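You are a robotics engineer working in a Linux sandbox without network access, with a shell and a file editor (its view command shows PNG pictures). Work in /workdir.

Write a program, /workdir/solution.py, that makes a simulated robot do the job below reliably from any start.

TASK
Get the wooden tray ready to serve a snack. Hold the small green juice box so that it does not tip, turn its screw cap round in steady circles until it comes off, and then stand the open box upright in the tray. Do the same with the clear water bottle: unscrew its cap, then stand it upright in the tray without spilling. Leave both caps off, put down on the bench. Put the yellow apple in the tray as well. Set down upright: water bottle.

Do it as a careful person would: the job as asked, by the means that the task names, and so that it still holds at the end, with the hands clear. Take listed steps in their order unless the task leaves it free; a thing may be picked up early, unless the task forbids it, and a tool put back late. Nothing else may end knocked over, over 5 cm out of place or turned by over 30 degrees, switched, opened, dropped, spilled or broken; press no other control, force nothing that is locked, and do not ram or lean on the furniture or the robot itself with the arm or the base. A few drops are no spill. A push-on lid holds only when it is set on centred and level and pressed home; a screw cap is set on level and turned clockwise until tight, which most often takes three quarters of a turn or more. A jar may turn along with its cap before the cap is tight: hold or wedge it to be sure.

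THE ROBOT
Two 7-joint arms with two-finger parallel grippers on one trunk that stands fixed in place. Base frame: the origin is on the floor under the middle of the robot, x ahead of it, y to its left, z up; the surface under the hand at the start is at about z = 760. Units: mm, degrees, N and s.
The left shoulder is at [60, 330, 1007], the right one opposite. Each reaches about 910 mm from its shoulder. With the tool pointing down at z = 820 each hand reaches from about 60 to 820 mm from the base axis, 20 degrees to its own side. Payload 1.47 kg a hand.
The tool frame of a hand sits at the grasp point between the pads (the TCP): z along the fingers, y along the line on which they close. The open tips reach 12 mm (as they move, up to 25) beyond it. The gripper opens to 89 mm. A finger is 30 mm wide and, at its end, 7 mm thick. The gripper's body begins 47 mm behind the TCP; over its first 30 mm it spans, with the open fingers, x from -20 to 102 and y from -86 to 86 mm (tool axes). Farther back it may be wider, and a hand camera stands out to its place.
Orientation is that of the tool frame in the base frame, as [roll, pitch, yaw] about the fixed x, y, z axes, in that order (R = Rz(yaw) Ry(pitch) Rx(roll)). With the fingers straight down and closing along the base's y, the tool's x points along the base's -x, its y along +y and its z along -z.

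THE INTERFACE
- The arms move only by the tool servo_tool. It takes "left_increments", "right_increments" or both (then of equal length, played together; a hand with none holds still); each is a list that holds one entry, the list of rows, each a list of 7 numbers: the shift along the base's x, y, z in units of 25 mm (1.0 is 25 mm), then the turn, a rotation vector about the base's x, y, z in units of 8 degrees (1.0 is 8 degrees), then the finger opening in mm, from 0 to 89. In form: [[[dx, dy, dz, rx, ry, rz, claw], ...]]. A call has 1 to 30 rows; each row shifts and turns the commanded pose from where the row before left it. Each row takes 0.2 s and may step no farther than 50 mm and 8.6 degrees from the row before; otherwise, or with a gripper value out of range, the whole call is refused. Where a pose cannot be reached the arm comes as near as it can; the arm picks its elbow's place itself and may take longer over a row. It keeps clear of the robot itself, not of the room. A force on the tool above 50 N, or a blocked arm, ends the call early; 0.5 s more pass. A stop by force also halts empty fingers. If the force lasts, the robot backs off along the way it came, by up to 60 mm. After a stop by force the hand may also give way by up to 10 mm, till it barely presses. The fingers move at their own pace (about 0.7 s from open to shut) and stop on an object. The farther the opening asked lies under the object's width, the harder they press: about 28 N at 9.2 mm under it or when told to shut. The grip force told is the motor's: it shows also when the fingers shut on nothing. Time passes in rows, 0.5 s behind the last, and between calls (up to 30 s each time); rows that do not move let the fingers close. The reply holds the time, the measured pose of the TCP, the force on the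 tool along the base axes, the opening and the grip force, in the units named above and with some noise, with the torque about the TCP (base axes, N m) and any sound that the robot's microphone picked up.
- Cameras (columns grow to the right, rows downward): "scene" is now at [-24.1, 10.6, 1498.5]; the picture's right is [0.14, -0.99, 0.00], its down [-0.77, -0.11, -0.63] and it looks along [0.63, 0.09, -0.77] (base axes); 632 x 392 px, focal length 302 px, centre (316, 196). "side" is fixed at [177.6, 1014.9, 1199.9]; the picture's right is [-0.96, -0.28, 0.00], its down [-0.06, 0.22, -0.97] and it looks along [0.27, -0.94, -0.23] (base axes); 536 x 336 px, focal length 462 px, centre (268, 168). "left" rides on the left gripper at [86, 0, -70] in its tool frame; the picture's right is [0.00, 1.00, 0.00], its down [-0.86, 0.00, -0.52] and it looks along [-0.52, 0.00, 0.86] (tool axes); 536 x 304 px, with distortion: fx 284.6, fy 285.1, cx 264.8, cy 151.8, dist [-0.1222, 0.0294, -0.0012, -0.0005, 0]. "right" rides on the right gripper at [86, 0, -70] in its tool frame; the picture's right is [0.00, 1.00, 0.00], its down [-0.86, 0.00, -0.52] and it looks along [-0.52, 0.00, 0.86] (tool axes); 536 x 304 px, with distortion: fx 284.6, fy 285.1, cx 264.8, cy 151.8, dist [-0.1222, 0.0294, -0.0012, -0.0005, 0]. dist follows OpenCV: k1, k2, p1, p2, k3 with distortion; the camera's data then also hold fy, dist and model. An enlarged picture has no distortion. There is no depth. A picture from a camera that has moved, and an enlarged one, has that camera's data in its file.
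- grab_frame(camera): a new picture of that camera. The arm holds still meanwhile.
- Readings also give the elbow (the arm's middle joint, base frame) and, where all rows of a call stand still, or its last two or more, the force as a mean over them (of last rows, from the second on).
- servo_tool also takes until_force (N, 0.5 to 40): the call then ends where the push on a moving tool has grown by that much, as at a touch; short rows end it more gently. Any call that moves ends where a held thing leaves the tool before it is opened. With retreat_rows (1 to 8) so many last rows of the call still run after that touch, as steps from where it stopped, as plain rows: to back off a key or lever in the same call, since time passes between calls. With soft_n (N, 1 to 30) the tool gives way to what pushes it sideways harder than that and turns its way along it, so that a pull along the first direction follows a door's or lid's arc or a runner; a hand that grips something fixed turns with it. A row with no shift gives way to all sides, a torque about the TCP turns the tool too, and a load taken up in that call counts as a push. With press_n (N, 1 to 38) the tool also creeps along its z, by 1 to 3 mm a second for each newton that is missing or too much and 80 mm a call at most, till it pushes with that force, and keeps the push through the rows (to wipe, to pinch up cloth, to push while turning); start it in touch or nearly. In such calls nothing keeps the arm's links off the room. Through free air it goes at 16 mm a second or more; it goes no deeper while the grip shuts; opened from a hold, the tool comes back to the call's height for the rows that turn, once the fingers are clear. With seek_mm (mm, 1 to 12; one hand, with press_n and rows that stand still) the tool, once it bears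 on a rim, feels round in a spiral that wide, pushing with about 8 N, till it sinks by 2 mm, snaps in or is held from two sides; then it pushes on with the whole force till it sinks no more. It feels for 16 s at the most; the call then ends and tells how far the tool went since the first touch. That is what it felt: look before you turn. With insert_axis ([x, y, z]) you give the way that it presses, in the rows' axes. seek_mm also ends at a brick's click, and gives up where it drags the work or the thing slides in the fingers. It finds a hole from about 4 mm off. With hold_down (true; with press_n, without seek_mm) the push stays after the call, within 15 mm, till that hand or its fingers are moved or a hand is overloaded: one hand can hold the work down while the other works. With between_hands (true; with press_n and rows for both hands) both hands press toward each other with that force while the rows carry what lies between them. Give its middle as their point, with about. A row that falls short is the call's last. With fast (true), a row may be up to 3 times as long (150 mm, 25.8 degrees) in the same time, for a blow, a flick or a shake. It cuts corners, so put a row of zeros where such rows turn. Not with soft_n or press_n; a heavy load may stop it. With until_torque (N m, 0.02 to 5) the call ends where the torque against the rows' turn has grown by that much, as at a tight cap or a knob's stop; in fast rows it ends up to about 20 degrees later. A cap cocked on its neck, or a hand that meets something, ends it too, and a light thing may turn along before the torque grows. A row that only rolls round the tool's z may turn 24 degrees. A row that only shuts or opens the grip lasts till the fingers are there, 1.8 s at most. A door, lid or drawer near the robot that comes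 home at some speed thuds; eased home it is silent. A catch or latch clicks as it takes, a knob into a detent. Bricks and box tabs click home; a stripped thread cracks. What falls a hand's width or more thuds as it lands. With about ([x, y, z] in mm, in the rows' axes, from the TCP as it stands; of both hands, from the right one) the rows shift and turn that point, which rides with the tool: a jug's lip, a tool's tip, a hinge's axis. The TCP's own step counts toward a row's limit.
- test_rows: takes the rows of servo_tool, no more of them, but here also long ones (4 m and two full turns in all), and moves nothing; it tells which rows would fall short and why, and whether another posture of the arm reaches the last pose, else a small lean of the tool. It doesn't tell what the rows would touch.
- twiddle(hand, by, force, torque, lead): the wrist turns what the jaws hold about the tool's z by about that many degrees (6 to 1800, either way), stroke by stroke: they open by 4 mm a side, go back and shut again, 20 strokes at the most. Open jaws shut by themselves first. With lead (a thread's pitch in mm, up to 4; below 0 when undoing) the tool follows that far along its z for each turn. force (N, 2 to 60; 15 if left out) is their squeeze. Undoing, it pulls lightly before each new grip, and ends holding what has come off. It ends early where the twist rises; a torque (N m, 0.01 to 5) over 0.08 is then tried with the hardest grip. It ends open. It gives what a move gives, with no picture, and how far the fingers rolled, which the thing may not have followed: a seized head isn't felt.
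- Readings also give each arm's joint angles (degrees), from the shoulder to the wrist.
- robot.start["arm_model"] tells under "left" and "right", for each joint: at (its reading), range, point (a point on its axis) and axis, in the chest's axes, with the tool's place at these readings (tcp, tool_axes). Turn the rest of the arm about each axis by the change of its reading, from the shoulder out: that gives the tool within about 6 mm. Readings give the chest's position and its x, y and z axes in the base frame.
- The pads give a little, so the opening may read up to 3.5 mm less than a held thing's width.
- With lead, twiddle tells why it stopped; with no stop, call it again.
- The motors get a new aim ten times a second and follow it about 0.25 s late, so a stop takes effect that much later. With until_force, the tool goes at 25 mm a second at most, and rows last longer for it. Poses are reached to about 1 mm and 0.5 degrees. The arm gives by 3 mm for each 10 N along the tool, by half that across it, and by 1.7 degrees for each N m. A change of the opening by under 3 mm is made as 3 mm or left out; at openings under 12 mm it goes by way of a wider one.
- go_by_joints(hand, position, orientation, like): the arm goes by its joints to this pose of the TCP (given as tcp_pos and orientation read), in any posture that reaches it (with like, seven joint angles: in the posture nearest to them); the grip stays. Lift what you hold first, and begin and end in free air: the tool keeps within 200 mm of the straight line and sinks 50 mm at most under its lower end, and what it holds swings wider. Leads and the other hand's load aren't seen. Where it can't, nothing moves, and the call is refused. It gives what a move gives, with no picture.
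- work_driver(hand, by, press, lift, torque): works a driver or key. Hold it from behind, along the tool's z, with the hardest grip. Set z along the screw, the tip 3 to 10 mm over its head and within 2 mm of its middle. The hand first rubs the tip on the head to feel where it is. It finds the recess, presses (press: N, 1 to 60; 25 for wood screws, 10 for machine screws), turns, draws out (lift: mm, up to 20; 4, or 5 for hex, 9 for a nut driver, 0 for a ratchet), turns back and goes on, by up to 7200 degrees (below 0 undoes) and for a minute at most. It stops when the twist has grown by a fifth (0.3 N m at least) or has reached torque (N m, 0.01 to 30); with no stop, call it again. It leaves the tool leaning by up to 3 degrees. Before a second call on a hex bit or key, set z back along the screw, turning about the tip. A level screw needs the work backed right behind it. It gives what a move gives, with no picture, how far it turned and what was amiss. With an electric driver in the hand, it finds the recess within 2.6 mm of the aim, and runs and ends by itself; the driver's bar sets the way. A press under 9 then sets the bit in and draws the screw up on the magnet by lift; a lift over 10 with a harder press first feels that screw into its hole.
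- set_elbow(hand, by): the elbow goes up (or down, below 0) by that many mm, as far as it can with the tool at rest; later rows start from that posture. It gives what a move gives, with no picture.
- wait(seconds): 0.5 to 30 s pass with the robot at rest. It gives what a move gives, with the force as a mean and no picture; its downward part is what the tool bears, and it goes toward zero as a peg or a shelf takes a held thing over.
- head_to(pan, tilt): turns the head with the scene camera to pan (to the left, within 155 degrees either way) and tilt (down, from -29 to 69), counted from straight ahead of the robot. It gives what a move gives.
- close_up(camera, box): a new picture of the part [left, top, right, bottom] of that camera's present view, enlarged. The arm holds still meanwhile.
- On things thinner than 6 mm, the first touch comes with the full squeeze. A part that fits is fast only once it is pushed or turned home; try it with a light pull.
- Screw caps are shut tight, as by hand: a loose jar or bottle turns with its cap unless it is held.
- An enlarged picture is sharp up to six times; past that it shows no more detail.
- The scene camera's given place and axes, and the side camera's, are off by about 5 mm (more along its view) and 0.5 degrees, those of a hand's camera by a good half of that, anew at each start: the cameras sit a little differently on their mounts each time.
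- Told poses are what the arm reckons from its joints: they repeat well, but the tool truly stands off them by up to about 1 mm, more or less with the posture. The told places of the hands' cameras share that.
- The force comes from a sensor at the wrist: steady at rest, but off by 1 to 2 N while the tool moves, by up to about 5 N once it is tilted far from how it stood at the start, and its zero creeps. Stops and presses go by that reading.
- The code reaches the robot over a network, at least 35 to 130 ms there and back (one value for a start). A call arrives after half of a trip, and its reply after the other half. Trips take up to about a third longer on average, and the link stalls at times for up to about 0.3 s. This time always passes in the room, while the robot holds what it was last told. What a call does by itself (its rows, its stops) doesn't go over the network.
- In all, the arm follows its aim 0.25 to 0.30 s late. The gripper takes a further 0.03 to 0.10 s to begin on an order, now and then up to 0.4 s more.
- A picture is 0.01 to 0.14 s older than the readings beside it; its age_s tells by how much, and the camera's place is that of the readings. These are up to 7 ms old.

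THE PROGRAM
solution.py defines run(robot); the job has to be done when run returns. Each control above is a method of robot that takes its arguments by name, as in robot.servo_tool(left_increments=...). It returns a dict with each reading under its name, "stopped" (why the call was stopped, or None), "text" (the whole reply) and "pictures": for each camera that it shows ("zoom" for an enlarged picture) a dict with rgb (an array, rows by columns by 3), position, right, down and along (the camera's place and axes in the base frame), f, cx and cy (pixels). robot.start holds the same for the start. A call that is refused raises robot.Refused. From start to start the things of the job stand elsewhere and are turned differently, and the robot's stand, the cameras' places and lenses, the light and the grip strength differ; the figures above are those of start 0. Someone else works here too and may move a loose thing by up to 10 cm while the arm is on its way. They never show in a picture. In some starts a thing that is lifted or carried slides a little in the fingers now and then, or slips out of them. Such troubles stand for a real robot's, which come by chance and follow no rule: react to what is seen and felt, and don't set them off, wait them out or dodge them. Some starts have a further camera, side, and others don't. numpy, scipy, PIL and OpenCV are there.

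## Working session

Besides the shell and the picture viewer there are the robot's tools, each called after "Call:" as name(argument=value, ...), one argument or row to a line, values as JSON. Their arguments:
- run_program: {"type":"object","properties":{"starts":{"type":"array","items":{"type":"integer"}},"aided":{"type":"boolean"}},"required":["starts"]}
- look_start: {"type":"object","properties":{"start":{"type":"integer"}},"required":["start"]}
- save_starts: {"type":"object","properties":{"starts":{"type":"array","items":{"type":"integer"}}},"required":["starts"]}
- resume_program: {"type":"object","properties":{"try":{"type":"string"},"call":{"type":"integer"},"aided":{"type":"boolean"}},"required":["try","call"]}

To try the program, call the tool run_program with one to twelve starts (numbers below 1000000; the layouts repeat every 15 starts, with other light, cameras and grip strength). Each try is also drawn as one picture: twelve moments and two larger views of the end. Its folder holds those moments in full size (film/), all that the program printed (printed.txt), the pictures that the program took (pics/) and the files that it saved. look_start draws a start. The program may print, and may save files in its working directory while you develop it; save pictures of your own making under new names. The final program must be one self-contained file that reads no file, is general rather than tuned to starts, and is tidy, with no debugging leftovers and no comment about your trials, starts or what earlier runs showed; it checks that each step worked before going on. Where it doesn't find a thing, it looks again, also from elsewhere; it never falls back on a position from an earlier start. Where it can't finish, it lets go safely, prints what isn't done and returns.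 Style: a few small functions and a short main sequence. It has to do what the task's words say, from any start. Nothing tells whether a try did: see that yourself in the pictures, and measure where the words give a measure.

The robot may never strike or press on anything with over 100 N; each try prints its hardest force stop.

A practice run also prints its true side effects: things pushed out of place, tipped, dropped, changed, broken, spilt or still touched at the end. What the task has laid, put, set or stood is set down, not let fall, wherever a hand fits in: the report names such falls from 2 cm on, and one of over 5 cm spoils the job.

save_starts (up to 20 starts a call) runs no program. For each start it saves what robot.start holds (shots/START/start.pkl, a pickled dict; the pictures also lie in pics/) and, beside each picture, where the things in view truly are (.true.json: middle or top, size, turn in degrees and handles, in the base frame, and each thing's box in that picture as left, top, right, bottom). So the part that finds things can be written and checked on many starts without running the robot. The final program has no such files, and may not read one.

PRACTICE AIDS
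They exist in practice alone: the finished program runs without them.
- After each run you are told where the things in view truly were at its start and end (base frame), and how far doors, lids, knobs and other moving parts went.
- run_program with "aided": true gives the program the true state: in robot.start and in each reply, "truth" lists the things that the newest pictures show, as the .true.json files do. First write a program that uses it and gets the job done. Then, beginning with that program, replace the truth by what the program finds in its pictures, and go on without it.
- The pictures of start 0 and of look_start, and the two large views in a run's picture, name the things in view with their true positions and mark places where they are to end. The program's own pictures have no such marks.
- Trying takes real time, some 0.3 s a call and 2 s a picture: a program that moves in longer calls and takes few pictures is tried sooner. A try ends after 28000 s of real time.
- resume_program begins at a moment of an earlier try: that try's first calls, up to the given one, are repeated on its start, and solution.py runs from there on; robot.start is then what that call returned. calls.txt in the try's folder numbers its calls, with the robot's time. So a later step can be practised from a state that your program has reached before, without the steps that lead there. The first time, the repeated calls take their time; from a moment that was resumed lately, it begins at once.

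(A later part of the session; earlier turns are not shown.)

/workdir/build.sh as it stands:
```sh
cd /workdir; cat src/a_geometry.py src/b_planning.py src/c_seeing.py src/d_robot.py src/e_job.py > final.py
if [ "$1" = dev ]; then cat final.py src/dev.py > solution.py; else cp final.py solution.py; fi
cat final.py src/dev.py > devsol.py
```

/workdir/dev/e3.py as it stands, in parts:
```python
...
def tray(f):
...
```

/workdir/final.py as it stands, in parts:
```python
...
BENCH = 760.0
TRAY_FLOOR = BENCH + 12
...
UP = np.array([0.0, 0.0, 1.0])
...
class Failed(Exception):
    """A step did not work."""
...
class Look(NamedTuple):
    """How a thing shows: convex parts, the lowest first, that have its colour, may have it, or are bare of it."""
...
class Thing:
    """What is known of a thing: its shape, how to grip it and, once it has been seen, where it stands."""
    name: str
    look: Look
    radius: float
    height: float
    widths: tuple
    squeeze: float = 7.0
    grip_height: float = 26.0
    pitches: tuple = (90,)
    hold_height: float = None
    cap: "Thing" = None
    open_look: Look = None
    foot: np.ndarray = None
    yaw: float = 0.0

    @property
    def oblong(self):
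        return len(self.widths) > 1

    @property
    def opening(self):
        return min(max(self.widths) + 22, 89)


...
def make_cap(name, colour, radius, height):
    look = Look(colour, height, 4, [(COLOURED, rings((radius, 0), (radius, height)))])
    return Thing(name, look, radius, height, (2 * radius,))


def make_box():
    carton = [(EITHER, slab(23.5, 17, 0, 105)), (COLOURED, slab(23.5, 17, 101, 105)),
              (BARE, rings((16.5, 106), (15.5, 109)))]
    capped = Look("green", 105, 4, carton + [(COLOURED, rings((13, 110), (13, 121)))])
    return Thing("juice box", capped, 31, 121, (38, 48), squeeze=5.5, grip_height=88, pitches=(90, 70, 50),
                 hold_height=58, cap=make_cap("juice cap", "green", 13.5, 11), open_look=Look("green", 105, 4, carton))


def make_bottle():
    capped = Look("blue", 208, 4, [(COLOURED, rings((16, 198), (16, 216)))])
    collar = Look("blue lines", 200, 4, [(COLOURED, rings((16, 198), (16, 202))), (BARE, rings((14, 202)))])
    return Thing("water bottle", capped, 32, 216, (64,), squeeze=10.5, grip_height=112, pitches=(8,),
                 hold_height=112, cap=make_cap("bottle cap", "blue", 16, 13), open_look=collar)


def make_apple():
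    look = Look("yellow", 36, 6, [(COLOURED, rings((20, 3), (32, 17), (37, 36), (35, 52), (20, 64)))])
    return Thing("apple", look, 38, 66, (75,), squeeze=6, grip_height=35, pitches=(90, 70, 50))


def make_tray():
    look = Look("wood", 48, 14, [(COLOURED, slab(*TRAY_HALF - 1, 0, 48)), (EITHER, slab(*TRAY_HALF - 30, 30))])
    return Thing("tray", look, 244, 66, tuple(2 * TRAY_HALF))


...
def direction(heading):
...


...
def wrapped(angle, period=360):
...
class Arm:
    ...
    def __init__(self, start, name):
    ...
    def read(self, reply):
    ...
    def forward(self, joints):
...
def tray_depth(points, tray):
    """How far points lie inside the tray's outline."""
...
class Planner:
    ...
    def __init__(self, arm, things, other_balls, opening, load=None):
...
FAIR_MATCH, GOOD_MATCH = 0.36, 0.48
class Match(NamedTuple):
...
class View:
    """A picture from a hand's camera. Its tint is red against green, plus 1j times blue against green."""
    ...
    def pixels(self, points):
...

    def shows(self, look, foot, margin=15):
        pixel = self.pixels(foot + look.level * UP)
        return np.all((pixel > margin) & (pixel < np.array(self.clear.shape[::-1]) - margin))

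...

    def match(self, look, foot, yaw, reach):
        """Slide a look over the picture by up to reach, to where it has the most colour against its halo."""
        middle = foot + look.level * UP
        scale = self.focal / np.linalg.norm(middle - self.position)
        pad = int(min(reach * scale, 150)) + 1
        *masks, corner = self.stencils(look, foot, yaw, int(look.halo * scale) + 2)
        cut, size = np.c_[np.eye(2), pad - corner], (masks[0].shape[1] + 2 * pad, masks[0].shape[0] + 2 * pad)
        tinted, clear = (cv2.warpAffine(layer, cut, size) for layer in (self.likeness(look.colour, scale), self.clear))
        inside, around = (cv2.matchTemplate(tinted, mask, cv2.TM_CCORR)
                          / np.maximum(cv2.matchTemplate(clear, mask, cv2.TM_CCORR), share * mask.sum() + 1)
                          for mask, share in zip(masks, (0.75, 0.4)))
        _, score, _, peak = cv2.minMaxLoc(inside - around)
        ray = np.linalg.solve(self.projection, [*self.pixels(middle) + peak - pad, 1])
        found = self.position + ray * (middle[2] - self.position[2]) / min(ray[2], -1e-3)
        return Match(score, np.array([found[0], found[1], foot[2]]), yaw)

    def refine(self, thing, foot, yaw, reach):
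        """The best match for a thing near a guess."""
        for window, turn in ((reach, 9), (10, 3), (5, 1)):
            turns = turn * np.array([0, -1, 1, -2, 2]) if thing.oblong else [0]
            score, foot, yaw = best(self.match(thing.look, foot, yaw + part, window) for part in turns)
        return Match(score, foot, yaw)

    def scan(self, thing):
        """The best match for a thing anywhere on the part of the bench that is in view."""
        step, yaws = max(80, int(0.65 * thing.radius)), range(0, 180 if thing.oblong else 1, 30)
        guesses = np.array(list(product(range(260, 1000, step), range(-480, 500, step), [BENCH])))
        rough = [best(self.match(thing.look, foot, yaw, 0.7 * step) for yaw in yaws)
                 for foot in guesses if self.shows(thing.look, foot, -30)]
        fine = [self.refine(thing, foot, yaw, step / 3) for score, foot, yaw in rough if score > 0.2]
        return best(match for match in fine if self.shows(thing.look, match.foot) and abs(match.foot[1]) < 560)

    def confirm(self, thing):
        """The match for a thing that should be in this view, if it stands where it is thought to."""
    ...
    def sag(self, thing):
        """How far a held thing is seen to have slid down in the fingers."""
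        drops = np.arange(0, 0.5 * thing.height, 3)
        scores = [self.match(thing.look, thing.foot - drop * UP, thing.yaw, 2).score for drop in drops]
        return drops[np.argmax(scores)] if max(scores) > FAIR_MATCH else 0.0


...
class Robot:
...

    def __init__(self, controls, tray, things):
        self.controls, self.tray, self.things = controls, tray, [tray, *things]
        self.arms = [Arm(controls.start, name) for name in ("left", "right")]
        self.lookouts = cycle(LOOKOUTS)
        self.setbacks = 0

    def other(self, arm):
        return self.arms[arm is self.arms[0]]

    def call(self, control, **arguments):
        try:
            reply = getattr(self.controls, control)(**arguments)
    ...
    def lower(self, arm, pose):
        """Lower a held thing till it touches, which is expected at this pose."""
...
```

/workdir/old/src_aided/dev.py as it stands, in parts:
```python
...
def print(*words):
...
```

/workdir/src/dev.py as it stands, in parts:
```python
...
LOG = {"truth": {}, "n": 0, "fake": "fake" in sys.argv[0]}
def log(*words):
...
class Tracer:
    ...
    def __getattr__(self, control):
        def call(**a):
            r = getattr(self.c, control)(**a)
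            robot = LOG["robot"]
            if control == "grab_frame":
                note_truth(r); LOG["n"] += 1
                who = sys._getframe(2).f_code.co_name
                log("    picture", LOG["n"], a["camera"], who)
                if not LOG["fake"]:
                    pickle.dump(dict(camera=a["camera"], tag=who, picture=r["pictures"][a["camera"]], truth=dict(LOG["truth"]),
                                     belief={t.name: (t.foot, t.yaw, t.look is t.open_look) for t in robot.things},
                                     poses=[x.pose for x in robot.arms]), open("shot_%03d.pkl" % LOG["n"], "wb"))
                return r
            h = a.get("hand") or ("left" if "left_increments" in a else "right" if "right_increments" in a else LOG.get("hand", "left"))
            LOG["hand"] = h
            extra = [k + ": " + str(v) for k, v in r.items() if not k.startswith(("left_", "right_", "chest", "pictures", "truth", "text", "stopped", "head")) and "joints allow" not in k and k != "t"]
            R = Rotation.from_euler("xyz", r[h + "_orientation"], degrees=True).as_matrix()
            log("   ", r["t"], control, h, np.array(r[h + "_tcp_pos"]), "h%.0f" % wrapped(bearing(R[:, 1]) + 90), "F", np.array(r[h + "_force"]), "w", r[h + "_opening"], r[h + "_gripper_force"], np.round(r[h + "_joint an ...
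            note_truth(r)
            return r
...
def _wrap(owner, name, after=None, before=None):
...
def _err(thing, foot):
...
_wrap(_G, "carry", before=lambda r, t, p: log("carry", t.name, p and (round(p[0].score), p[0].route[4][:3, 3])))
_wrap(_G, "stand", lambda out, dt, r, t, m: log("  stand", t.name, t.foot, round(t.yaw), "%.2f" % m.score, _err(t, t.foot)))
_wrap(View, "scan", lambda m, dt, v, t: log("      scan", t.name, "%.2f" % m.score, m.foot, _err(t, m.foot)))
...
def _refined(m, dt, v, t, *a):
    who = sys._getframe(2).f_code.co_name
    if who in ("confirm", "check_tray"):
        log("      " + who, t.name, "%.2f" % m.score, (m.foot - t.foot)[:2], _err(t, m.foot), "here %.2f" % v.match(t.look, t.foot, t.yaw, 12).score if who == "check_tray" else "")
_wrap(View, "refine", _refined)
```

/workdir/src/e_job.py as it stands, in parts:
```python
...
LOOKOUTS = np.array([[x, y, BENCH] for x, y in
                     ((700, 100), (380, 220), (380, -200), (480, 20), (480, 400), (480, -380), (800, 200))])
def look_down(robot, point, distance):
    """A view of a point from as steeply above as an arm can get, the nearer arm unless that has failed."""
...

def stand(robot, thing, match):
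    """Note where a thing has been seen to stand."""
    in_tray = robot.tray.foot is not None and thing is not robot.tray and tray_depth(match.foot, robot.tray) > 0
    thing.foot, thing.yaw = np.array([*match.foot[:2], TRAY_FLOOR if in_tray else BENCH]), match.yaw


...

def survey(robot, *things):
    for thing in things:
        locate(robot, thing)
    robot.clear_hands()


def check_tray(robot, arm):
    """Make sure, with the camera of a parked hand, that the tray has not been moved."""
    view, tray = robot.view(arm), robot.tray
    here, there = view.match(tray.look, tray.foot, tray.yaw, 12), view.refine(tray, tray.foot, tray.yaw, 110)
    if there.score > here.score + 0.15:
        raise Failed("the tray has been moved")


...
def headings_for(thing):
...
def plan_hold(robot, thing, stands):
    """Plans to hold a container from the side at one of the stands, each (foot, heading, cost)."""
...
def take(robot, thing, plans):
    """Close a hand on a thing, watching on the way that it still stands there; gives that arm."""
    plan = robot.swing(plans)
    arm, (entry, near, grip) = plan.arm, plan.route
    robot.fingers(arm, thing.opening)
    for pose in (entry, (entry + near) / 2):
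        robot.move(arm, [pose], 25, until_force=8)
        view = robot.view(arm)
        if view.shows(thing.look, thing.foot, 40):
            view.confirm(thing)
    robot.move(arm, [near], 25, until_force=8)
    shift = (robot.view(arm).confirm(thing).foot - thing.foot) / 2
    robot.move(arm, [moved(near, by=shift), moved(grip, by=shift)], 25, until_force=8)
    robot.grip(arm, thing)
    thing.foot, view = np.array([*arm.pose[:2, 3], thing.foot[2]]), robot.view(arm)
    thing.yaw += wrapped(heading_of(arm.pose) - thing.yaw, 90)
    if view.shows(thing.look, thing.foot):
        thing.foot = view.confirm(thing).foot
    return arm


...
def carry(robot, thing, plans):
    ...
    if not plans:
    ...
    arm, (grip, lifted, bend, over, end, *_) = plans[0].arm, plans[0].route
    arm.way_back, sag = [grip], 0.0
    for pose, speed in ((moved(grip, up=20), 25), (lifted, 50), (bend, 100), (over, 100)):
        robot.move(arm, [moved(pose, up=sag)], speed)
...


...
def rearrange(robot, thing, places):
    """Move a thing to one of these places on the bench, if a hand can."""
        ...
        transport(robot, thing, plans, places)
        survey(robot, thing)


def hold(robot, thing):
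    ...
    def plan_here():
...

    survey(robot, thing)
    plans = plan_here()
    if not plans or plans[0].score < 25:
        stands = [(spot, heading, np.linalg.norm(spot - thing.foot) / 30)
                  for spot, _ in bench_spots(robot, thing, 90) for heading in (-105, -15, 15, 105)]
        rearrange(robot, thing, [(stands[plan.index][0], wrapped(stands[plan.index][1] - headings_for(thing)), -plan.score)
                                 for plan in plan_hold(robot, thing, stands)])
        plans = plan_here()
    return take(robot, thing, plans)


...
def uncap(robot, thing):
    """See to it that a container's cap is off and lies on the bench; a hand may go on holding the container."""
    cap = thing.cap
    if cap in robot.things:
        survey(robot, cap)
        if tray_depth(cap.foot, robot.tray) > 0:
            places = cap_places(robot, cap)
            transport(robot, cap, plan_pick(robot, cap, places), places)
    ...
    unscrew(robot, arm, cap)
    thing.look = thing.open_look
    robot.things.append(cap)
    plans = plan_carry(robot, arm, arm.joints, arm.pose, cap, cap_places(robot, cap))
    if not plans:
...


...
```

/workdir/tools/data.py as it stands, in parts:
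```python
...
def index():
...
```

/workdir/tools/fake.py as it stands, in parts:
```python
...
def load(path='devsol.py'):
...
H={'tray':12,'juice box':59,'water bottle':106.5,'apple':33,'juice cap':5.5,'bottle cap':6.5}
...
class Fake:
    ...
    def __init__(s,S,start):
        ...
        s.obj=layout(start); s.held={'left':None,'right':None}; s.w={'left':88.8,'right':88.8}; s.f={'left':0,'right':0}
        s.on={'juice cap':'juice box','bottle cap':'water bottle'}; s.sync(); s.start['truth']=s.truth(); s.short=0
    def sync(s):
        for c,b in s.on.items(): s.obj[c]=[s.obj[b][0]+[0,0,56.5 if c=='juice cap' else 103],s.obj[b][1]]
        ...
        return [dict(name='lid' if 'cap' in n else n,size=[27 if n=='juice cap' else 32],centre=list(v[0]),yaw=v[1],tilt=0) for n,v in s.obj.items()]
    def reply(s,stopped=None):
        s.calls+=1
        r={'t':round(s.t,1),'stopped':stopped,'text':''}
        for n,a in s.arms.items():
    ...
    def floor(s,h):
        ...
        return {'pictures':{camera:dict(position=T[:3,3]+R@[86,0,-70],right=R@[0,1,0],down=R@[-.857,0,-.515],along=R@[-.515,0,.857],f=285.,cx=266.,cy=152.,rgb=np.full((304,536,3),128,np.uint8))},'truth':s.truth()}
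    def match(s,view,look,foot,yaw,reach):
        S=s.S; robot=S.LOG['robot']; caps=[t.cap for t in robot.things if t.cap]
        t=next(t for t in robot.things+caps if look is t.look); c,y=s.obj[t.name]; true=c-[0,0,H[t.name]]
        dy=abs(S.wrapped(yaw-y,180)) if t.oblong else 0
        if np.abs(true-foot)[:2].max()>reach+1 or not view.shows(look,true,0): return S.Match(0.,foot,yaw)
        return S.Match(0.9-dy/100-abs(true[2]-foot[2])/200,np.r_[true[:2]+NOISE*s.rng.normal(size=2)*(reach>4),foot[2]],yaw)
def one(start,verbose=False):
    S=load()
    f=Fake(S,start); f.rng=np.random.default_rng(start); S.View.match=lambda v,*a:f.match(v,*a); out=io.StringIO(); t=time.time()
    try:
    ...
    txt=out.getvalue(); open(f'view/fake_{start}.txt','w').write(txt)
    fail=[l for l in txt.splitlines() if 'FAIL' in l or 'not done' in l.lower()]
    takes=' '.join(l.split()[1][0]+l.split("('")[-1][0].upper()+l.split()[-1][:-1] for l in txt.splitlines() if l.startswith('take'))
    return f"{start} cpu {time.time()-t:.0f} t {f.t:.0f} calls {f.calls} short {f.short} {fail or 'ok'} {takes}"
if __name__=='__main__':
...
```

```bash
cd /workdir && cp -r src src_v1 && python - <<'EOF'
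def sub(path, *pairs):
    s=open(path).read()
    for old,new in pairs:
        assert s.count(old)==1,(path,old,s.count(old))
        s=s.replace(old,new)
    open(path,'w').write(s)

sub('src/a_geometry.py',
('''    name: str
    look: Look
    radius''','''    name: str
    looks: list
    radius'''),
('''    open_look: Look = None
    foot: np.ndarray = None
    yaw: float = 0.0

''','''    foot: np.ndarray = None
    yaw: float = 0.0
    is_open: bool = False

    @property
    def look(self):
        """A container has two looks, capped and open."""
        return self.looks[self.is_open]

'''),
('return Thing(name, look, radius','return Thing(name, [look], radius'),
('''    return Thing("juice box", capped, 31, 121, (38, 48), squeeze=5.5, grip_height=88, pitches=(90, 70, 50),
                 hold_height=58, cap=make_cap("juice cap", "green", 13.5, 11), open_look=Look("green", 105, 4, carton))
''','''    return Thing("juice box", [capped, capped._replace(parts=carton)], 31, 121, (38, 48), squeeze=5.5, grip_height=88,
                 pitches=(90, 70, 50), hold_height=58, cap=make_cap("juice cap", "green", 13.5, 11))
'''),
('''    return Thing("water bottle", capped, 32, 216, (64,), squeeze=10.5, grip_height=112, pitches=(8,),
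                 hold_height=112, cap=make_cap("bottle cap", "blue", 16, 13), open_look=collar)
''','''    return Thing("water bottle", [capped, collar], 32, 216, (64,), squeeze=10.5, grip_height=112,
                 pitches=(8,), hold_height=112, cap=make_cap("bottle cap", "blue", 16, 13))
'''),
('Thing("apple", look,','Thing("apple", [look],'),
('Thing("tray", look,','Thing("tray", [look],'))

sub('src/c_seeing.py',
('''    yaw: float


def best(matches):
    return max(matches, key=lambda match: match.score, default=Match(0, None, 0))
''','''    yaw: float
    is_open: bool


def best(matches):
    return max(matches, key=lambda match: match.score, default=Match(0, None, 0, False))
'''),
('''    def shows(self, look, foot, margin=15):
        pixel = self.pixels(foot + look.level * UP)
''','''    def shows(self, thing, foot, margin=15):
        pixel = self.pixels(foot + thing.look.level * UP)
'''),
('''    def match(self, look, foot, yaw, reach):
        """Slide a look over the picture by up to reach, to where it has the most colour against its halo."""
        middle = foot + look.level * UP
''','''    def match(self, thing, foot, yaw, reach):
        """Slide a thing's look over the picture by up to reach, to where it has the most colour against its halo."""
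        look, middle = thing.look, foot + thing.look.level * UP
'''),
('foot[2]]), yaw)\n','foot[2]]), yaw, thing.is_open)\n'),
('''            score, foot, yaw = best(self.match(thing.look, foot, yaw + part, window) for part in turns)
        return Match(score, foot, yaw)
''','''            match = best(self.match(thing, foot, yaw + part, window) for part in turns)
            foot, yaw = match.foot, match.yaw
        return match
'''),
('''        """The best match for a thing anywhere on the part of the bench that is in view."""
''','''        """The best match for a thing, in any of its looks, on the part of the bench that is in view."""
'''),
('''        rough = [best(self.match(thing.look, foot, yaw, 0.7 * step) for yaw in yaws)
                 for foot in guesses if self.shows(thing.look, foot, -30)]
        fine = [self.refine(thing, foot, yaw, step / 3) for score, foot, yaw in rough if score > 0.2]
        return best(match for match in fine if self.shows(thing.look, match.foot) and abs(match.foot[1]) < 560)
''','''        states, fine = [replace(thing, is_open=is_open) for is_open in (False, True)[:len(thing.looks)]], []
        for state, foot in product(states, guesses):
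            if self.shows(thing, foot, -30):
                rough = best(self.match(state, foot, yaw, 0.7 * step) for yaw in yaws)
                if rough.score > 0.2:
                    fine.append(self.refine(state, rough.foot, rough.yaw, step / 3))
        return best(match for match in fine if self.shows(thing, match.foot) and abs(match.foot[1]) < 560)
'''),
('self.match(thing.look, thing.foot - drop','self.match(thing, thing.foot - drop'))

sub('src/d_robot.py',
('''    def __init__(self, controls, tray, things):
        self.controls, self.tray, self.things = controls, tray, [tray, *things]
''','''    def __init__(self, controls, tray, snack):
        self.controls, self.tray, self.snack = controls, tray, snack
'''),
('''        self.setbacks = 0

''','''        self.setbacks = 0

    @property
    def things(self):
        return [self.tray, *self.snack, *(thing.cap for thing in self.snack if thing.is_open)]

'''))

s=open('src/e_job.py').read()
old=s[s.index('def stand(robot'):s.index('def survey(')]
new='''def stand(robot, view, thing, match):
    """Note how and where a thing has been seen to stand, on the bench or in the tray."""
    in_tray = robot.tray.foot is not None and thing is not robot.tray and tray_depth(match.foot, robot.tray) > 0
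    thing.is_open = match.is_open
    match = view.refine(thing, np.array([*match.foot[:2], TRAY_FLOOR if in_tray else BENCH]), match.yaw, 15)
    thing.foot, thing.yaw = match.foot, match.yaw


def keep_track(robot, view, target):
    """Note the other things that show in a view for the first time or at a new place; gives these."""
    news = []
    for thing in robot.snack:
        known = thing.foot is not None
        missing = known and view.shows(thing, thing.foot) and view.match(thing, thing.foot, thing.yaw, 15).score < 0.3
        if thing is not target and (missing or not known):
            match = view.scan(thing)
            if match.score > GOOD_MATCH + 0.1 and (not known or 25 < np.linalg.norm(match.foot - thing.foot) < 140):
                stand(robot, view, thing, match._replace(is_open=thing.is_open))
                news.append(thing)
    return news


def locate(robot, thing):
    """Find a thing from above: where it was last, or else anywhere on the bench."""
    spots = islice(robot.lookouts, len(LOOKOUTS))
    spot = next(spots) if thing.foot is None else thing.foot
    for _ in range(2 * len(LOOKOUTS)):
        view = look_down(robot, spot, 450 if spot is thing.foot and thing is not robot.tray else 600)
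        keep_track(robot, view, thing)
        match = view.scan(thing)
        if match.score < GOOD_MATCH:
            spot = next(spots, None)
            if spot is None:
                break
            continue
        aimed = spot is thing.foot and np.linalg.norm(match.foot - spot) < 60
        stand(robot, view, thing, match)
        if aimed:
            return
        spot = thing.foot
    raise Failed(f"the {thing.name} cannot be found")


'''
sub('src/e_job.py',(old,new),
('view.match(tray.look, tray.foot','view.match(tray, tray.foot'),
('''        if view.shows(thing.look, thing.foot, 40):
            view.confirm(thing)
''','''        for neighbour in keep_track(robot, view, thing):
            raise Failed(f"the {neighbour.name} has been moved")
        if view.shows(thing, thing.foot, 40):
            view.confirm(thing)
'''),
('if view.shows(thing.look, thing.foot):\n        thing.foot','if view.shows(thing, thing.foot):\n        thing.foot'),
('    arm.way_back, sag = [grip], 0.0\n','    arm.way_back, sag = [grip, *arm.way_back], 0.0\n'),
('''    survey(robot, thing)
    plans = plan_here()
''','''    plans = plan_here()
'''),
('''        rearrange(robot, thing, [(stands[plan.index][0], wrapped(stands[plan.index][1] - headings_for(thing)), -plan.score)
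                                 for plan in plan_hold(robot, thing, stands)])
''','''        good = [(*stands[plan.index][:2], plan.score) for plan in plan_hold(robot, thing, stands)]
        rearrange(robot, thing, [(spot, wrapped(heading - headings_for(thing)), -score) for spot, heading, score in good])
'''),
('''    cap = thing.cap
    if cap in robot.things:
        survey(robot, cap)
''','''    cap = thing.cap
    survey(robot, thing)
    if thing.is_open:
        survey(robot, cap)
'''),
('''    thing.look = thing.open_look
    robot.things.append(cap)
''','''    thing.is_open = True
'''))

sub('src/dev.py',
('t.look is t.open_look','t.is_open'),
('_wrap(_G, "stand", lambda out, dt, r, t, m: log("  stand", t.name, t.foot, round(t.yaw), "%.2f" % m.score, _err(t, t.foot)))',
 '_wrap(_G, "stand", lambda out, dt, r, v, t, m: log("  stand", t.name, t.foot, round(t.yaw), "%.2f" % m.score, "open" * t.is_open, _err(t, t.foot)))'),
('v.match(t.look, t.foot','v.match(t, t.foot'))

sub('tools/fake.py',
('''    def match(s,view,look,foot,yaw,reach):
        S=s.S; robot=S.LOG['robot']; caps=[t.cap for t in robot.things if t.cap]
        t=next(t for t in robot.things+caps if look is t.look); c,y=s.obj[t.name]; true=c-[0,0,H[t.name]]
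''','''    def match(s,view,t,foot,yaw,reach):
        S=s.S; c,y=s.obj[t.name]; true=c-[0,0,H[t.name]]
        wrong=(0.7 if t.name=='water bottle' else 0.3)*bool(t.cap and t.is_open==(t.cap.name in s.on))
'''),
('not view.shows(look,true,0): return S.Match(0.,foot,yaw)','not view.shows(t,true,0) or abs(true[2]-foot[2])>60: return S.Match(0.,foot,yaw,t.is_open)'),
('S.Match(0.9-dy/100','S.Match(0.9-wrong-dy/100'),
('foot[2]],yaw)','foot[2]],yaw,t.is_open)'))
EOF
sh build.sh dev; awk 'length>120{print FILENAME": "FNR": "length}' final.py; python -m pyflakes final.py 2>&1 | head
export OMP_NUM_THREADS=1 OPENBLAS_NUM_THREADS=1; cat > dev/e5.py <<'EOF'
"""Both-look scans and neighbour alarms on recorded pictures."""
import sys,glob,pickle,time,numpy as np
sys.path.insert(0,'.')
import final as S
from multiprocessing import Pool
def job(f):
    d=pickle.load(open(f,'rb')); out=[]
    if d['tag'] not in('look_down','take'): return out
    v=S.View(d['picture'])
    for t in (S.make_box(),S.make_bottle(),S.make_apple()):
        t.foot,t.yaw,t.is_open=d['belief'][t.name]; t.is_open=bool(t.is_open)
        if t.foot is None: continue
        shown=v.shows(t,t.foot)
        missing=shown and v.match(t,t.foot,t.yaw,15).score<0.3
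        if missing or (d['tag']=='look_down' and t.cap):
            t0=time.time(); m=v.scan(t); dt=time.time()-t0
            if m.foot is None: continue
            dist=np.linalg.norm(m.foot-t.foot)
            out.append((d['tag'],t.name,t.is_open,m.is_open,bool(missing),m.score,dist,dt,f))
    return out
if __name__=='__main__':
    with Pool(2) as p: R=sum(p.map(job,sorted(glob.glob('runs/01[12]_*/shot_*.pkl')),8),[])
    pickle.dump(R,open('view/e5.pkl','wb'))
    print(len(R),'scan time max',max(r[7] for r in R))
    print('far hits');[print('  ',r[:5],'%.2f %.0f'%r[5:7],r[8]) for r in sorted((r for r in R if r[6]>25),key=lambda r:-r[5])[:12]]
    print('wrong state');[print('  ',r[:5],'%.2f %.0f'%r[5:7],r[8]) for r in sorted((r for r in R if r[6]<=25 and r[2]!=r[3]),key=lambda r:-r[5])[:8]]
    print('missing',sum(r[4] for r in R))
EOF
timeout 560 python dev/e5.py
```

```text
final.py: 917: 122
python3.13: No module named pyflakes
384 scan time max 2.34566593170166
far hits
   ('look_down', 'water bottle', False, False, False) 0.49 923 runs/012_start30/shot_005.pkl
   ('look_down', 'water bottle', True, False, False) 0.48 826 runs/012_start30/shot_056.pkl
   ('look_down', 'juice box', False, False, False) 0.41 29 runs/012_start33/shot_004.pkl
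   ('look_down', 'juice box', True, False, False) 0.38 34 runs/011_start20/shot_029.pkl
   ('look_down', 'water bottle', False, True, False) 0.37 118 runs/012_start31/shot_005.pkl
   ('look_down', 'juice box', False, False, False) 0.36 43 runs/012_start36/shot_005.pkl
   ('look_down', 'water bottle', True, True, False) 0.36 68 runs/011_start20/shot_078.pkl
   ('look_down', 'water bottle', True, True, True) 0.34 49 runs/011_start26/shot_078.pkl
   ('look_down', 'water bottle', False, True, False) 0.34 110 runs/012_start31/shot_017.pkl
   ('look_down', 'water bottle', False, True, False) 0.33 106 runs/011_start26/shot_005.pkl
   ('look_down', 'water bottle', False, True, False) 0.32 110 runs/012_start31/shot_030.pkl
   ('look_down', 'water bottle', True, True, False) 0.32 92 runs/012_start34/shot_071.pkl
wrong state
   ('look_down', 'juice box', True, False, False) 0.31 24 runs/012_start37/shot_084.pkl
missing 7
```

```bash
cd /workdir && export OMP_NUM_THREADS=1 && python - <<'EOF'
import pickle,cv2,numpy as np,final as S
ims=[]
for f in ('runs/012_start30/shot_005.pkl','runs/012_start30/shot_056.pkl'):
    d=pickle.load(open(f,'rb')); p=d['picture']; v=S.View(p); t=S.make_bottle(); m=v.scan(t)
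    K=np.array([[p['f'],0,p['cx']],[0,p['fy'],p['cy']],[0,0,1]])
    im=cv2.undistort(p['rgb'],K,np.array(p['dist']))
    cv2.circle(im,tuple(v.pixels(m.foot+208*S.UP).astype(int)),18,(255,0,0),1); ims.append(im); print(m,v.position)
cv2.imwrite('view/fp.png',np.hstack(ims)[...,::-1])
EOF
```

```text
Match(score=0.49081647396087646, foot=array([ 484.00196601, -510.44171264,  760.        ]), yaw=0, is_open=False) [ 362.6 -303.3 1209.7]
Match(score=0.47871899604797363, foot=array([ 483.1894995 , -511.23109133,  760.        ]), yaw=0, is_open=False) [ 360.3 -304.3 1209.3]
```

View /workdir/view/fp.png

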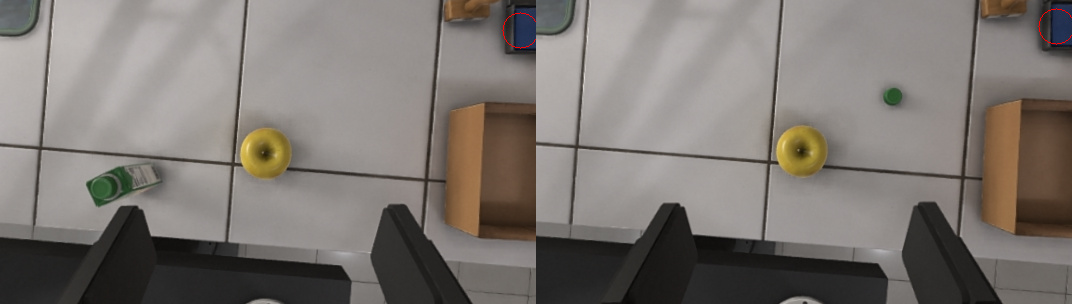

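```bash
cd /workdir && python - <<'EOF'
def sub(path, *pairs):
    s=open(path).read()
    for old,new in pairs:
        assert s.count(old)==1,(path,old,s.count(old))
        s=s.replace(old,new)
    open(path,'w').write(s)
sub('src/e_job.py',
('''        good = [(*stands[plan.index][:2], plan.score) for plan in plan_hold(robot, thing, stands)]
        rearrange(robot, thing, [(spot, wrapped(heading - headings_for(thing)), -score) for spot, heading, score in good])
''','''        good = [(*stands[plan.index][:2], -plan.score) for plan in plan_hold(robot, thing, stands)]
        rearrange(robot, thing, [(spot, wrapped(heading - headings_for(thing)), cost) for spot, heading, cost in good])
'''))
sub('tools/fake.py',
('''    def reply(s,stopped=None):
        s.calls+=1
''','''    def shove(s,name):
        S=s.S; r=s.rng
        for _ in range(200):
            c=s.obj[name][0]+r.uniform(30,100)*S.direction(r.uniform(0,360))
            tray=S.replace(S.make_tray(),foot=c if name=='tray' else s.obj['tray'][0],yaw=s.obj['tray'][1])
            others=[v[0] for n,v in s.obj.items() if n not in(name,'tray') and n not in s.on]
            if name=='tray': ok=all(S.tray_depth(o,tray)<-45 for o in others) and c[0]<880
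            else: ok=c[0]>280 and abs(c[1])<470 and S.tray_depth(c,tray)<-45 and all(np.linalg.norm((o-c)[:2])>85 for o in others)
            if ok: print('EVENT move',name,s.obj[name][0].round(),c.round()); s.obj[name][0]=c; s.sync(); return
    def disturb(s):
        for n,a in s.arms.items():
            p=a.forward(a.joints)[:3,3]; h=s.held[n]
            for name in list(s.moves):
                if name not in s.held.values() and np.linalg.norm(p-s.obj[name][0])<s.moves[name]: del s.moves[name]; s.shove(name)
            if h in s.drops and h not in s.on and s.obj[h][0][2]-H[h]>s.drops[h]:
                del s.drops[h]; s.held[n]=None; s.w[n]-=6; s.f[n]=0; owner={'juice cap':'juice box','bottle cap':'water bottle'}.get(h)
                if owner and s.rng.random()<0.5: s.on[h]=owner; s.sync(); print('EVENT back on',h); continue
                s.obj[h][0][2]=s.floor(h)+H[h]; print('EVENT drop',h)
                if owner or h=='apple': s.shove(h)
    def reply(s,stopped=None):
        s.calls+=1
        s.disturb()
'''),
("s.short=0\n","s.short=0; s.moves={}; s.drops={}\n"),
("f.rng=np.random.default_rng(start);","f.rng=np.random.default_rng(start); events(f);"),
("def one(start,verbose=False):","""def events(f):
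    import os
    if not os.environ.get('EVENTS'): return
    r=f.rng
    f.moves={n:r.uniform(130,260) for n in('juice box','water bottle','apple','tray') if r.random()<0.5}
    f.drops={n:z for n,z in(('apple',778),('juice box',775),('juice cap',r.choice([895,925])),('bottle cap',r.choice([985,1015]))) if r.random()<0.4}
def done(f):
    S=f.S; tray=S.replace(S.make_tray(),foot=f.obj['tray'][0],yaw=f.obj['tray'][1])
    return not f.on and not any(f.held.values()) and all((S.tray_depth(v[0],tray)>25)==('cap' not in n) for n,v in f.obj.items() if n!='tray')
def one(start,verbose=False):"""),
("fail=[l for l in txt.splitlines() if 'FAIL' in l or 'not done' in l.lower()]","fail=[l[:(200 if 'Not d' in l else 44)] for l in txt.splitlines() if 'FAIL' in l or 'not done' in l.lower()]; ev=sum(l.startswith('EVENT') for l in txt.splitlines())"),
("short {f.short} {fail or 'ok'}","short {f.short} {'DONE' if done(f) else 'NOT DONE'} ev {ev} {fail or ''}"))
EOF
sh build.sh dev; export OMP_NUM_THREADS=1 OPENBLAS_NUM_THREADS=1; EVENTS=1 python tools/fake.py 0 1 2 3 4 5 6 7 8 9 10 11 12 13 14 > view/fake_ev.log 2>&1; cat view/fake_ev.log
```

```text
Still running in the background as job /tmp/bash_jobs.1000/d859ca7cb5c3 (pid 4907).
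```

```bash
cd /workdir; cat view/fake_ev.log; ls /tmp/bash_jobs.1000/d859ca7cb5c3; cat /tmp/bash_jobs.1000/d859ca7cb5c3/rc
```

```text
0 cpu 68 t 516 calls 215 short 0 DONE ev 2 ['FAIL uncap the water bottle is not where it '] jL33 jL-36 wR54 wR53 wL14 aL24
1 cpu 60 t 543 calls 236 short 0 DONE ev 3 ['FAIL uncap the juice cap has slipped'] jR62 jL25 jR-24 wR54 wL7 aR29
2 cpu 106 t 667 calls 296 short 0 DONE ev 5 ['FAIL uncap the juice box is not where it sho', 'FAIL uncap the juice box has slipped', 'FAIL serve the apple is not where it should ', 'FAIL serve the apple has slipped'] jL110 jR50 jR48 jR47 jL24 wR54 wL29 aL50 aR29 aR50
3 cpu 95 t 769 calls 317 short 0 DONE ev 5 ['FAIL uncap the juice box is not where it sho', 'FAIL uncap the juice cap has slipped', 'FAIL uncap the bottle cap has slipped', 'FAIL serve the apple has slipped'] jL105 jL37 jL36 jR-7 wR53 wR53 wL19 aR29 aR25
4 cpu 58 t 504 calls 218 short 0 DONE ev 1 ['FAIL uncap the juice box has slipped'] jL98 jL97 jR44 jL31 wR49 aL54
5 cpu 61 t 510 calls 221 short 0 DONE ev 3 ['FAIL uncap the juice box has slipped', 'FAIL uncap the juice cap has slipped'] jL86 jL85 jL24 jL2 wR55 aR47
6 cpu 81 t 656 calls 277 short 0 DONE ev 7 ['FAIL uncap the juice cap has slipped', 'FAIL serve the apple has been moved', 'FAIL uncap the water bottle is not where it ', 'FAIL uncap the bottle cap has slipped', 'FAIL serve the apple has slipped'] jL30 jL40 jL12 jL13 wL53 wL54 wL13 aR29 aR28
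7 cpu 83 t 567 calls 245 short 0 DONE ev 2 ['FAIL serve the apple has slipped'] jL101 jR44 jL12 wL54 wL12 aL46 aL51
8 cpu 120 t 800 calls 351 short 0 DONE ev 7 ['FAIL uncap the juice box is not where it sho', 'FAIL uncap the juice cap has slipped', 'FAIL uncap the water bottle is not where it ', 'FAIL uncap the bottle cap has slipped', 'FAIL serve there is no way to carry the appl', 'FAIL serve the apple has slipped'] jR104 jL88 jR37 jL-1 wR53 wR51 wR52 wR-6 aR9 aL16 aL18
9 cpu 82 t 648 calls 273 short 0 DONE ev 2 ['FAIL uncap the juice cap has slipped'] jL101 jR47 jR47 jR8 wR54 wL21 aL44
10 cpu 71 t 621 calls 260 short 0 DONE ev 3 ['FAIL uncap the bottle cap has slipped'] jR89 jL29 jL1 wR56 wR56 wL23 aR16
11 cpu 81 t 694 calls 295 short 0 DONE ev 5 ['FAIL uncap the juice box is not where it sho', 'FAIL uncap no arm finds a free way', 'FAIL uncap the bottle cap has slipped', 'FAIL serve the apple has slipped'] jR70 jR69 jT[ jR77 jL28 jL10 wR52 wR53 aR54 aR53
12 cpu 89 t 588 calls 259 short 0 DONE ev 5 ['FAIL uncap the juice box is not where it sho', 'FAIL uncap the juice cap has slipped', 'FAIL uncap the water bottle is not where it ', 'FAIL serve the apple is not where it should '] jR31 jL99 jR42 jL21 wR53 wR54 wL27 aR19 aR17
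13 cpu 74 t 520 calls 221 short 0 DONE ev 1 ['FAIL serve the juice box has slipped'] jL27 jL29 jL29 wR52 wL14 aR35
14 cpu 54 t 470 calls 196 short 0 DONE ev 1 ['FAIL uncap the water bottle is not where it '] jL46 jL23 wR54 wR54 aL17
pid
rc
stderr
stdout
waiter
0
```

```bash
cd /workdir && cat >> src/dev.py <<'EOF'

_plain_survey, _misled = survey, set()
def survey(robot, *things):
    _plain_survey(robot, *things)
    if LOG["fake"] or "truth" not in robot.controls.start or len(things) > 2:
        return
    rng = np.random.default_rng(int(robot.controls.start["left_tcp_pos"][0] * 10) + LOG["n"])
    for t in things:
        if t.name in _misled or "cap" in t.name or t.foot[2] > BENCH or rng.random() < 0.3:
            continue
        for _ in range(100):
            foot = t.foot + rng.uniform(25, 100) * direction(rng.uniform(0, 360))
            others = [o for o in robot.things if o is not t and o is not robot.tray]
            if t is robot.tray:
                ok = all(tray_depth(o.foot, replace(t, foot=foot)) < -45 for o in others) and foot[0] < 880
            else:
                ok = foot[0] > 280 and tray_depth(foot, robot.tray) < -45 and all(np.linalg.norm(o.foot - foot) > 85 for o in others)
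            if ok:
                log("NOTE misled about", t.name, (foot - t.foot)[:2]); t.foot = foot; _misled.add(t.name)
                break
EOF
sh build.sh dev; export OMP_NUM_THREADS=1 OPENBLAS_NUM_THREADS=1; cp devsol.py /tmp/devsol_copy.py; nohup python tools/fake.py $(seq 15 54) > view/fake_rand.log 2>&1 &
echo started
```

```text
started
```

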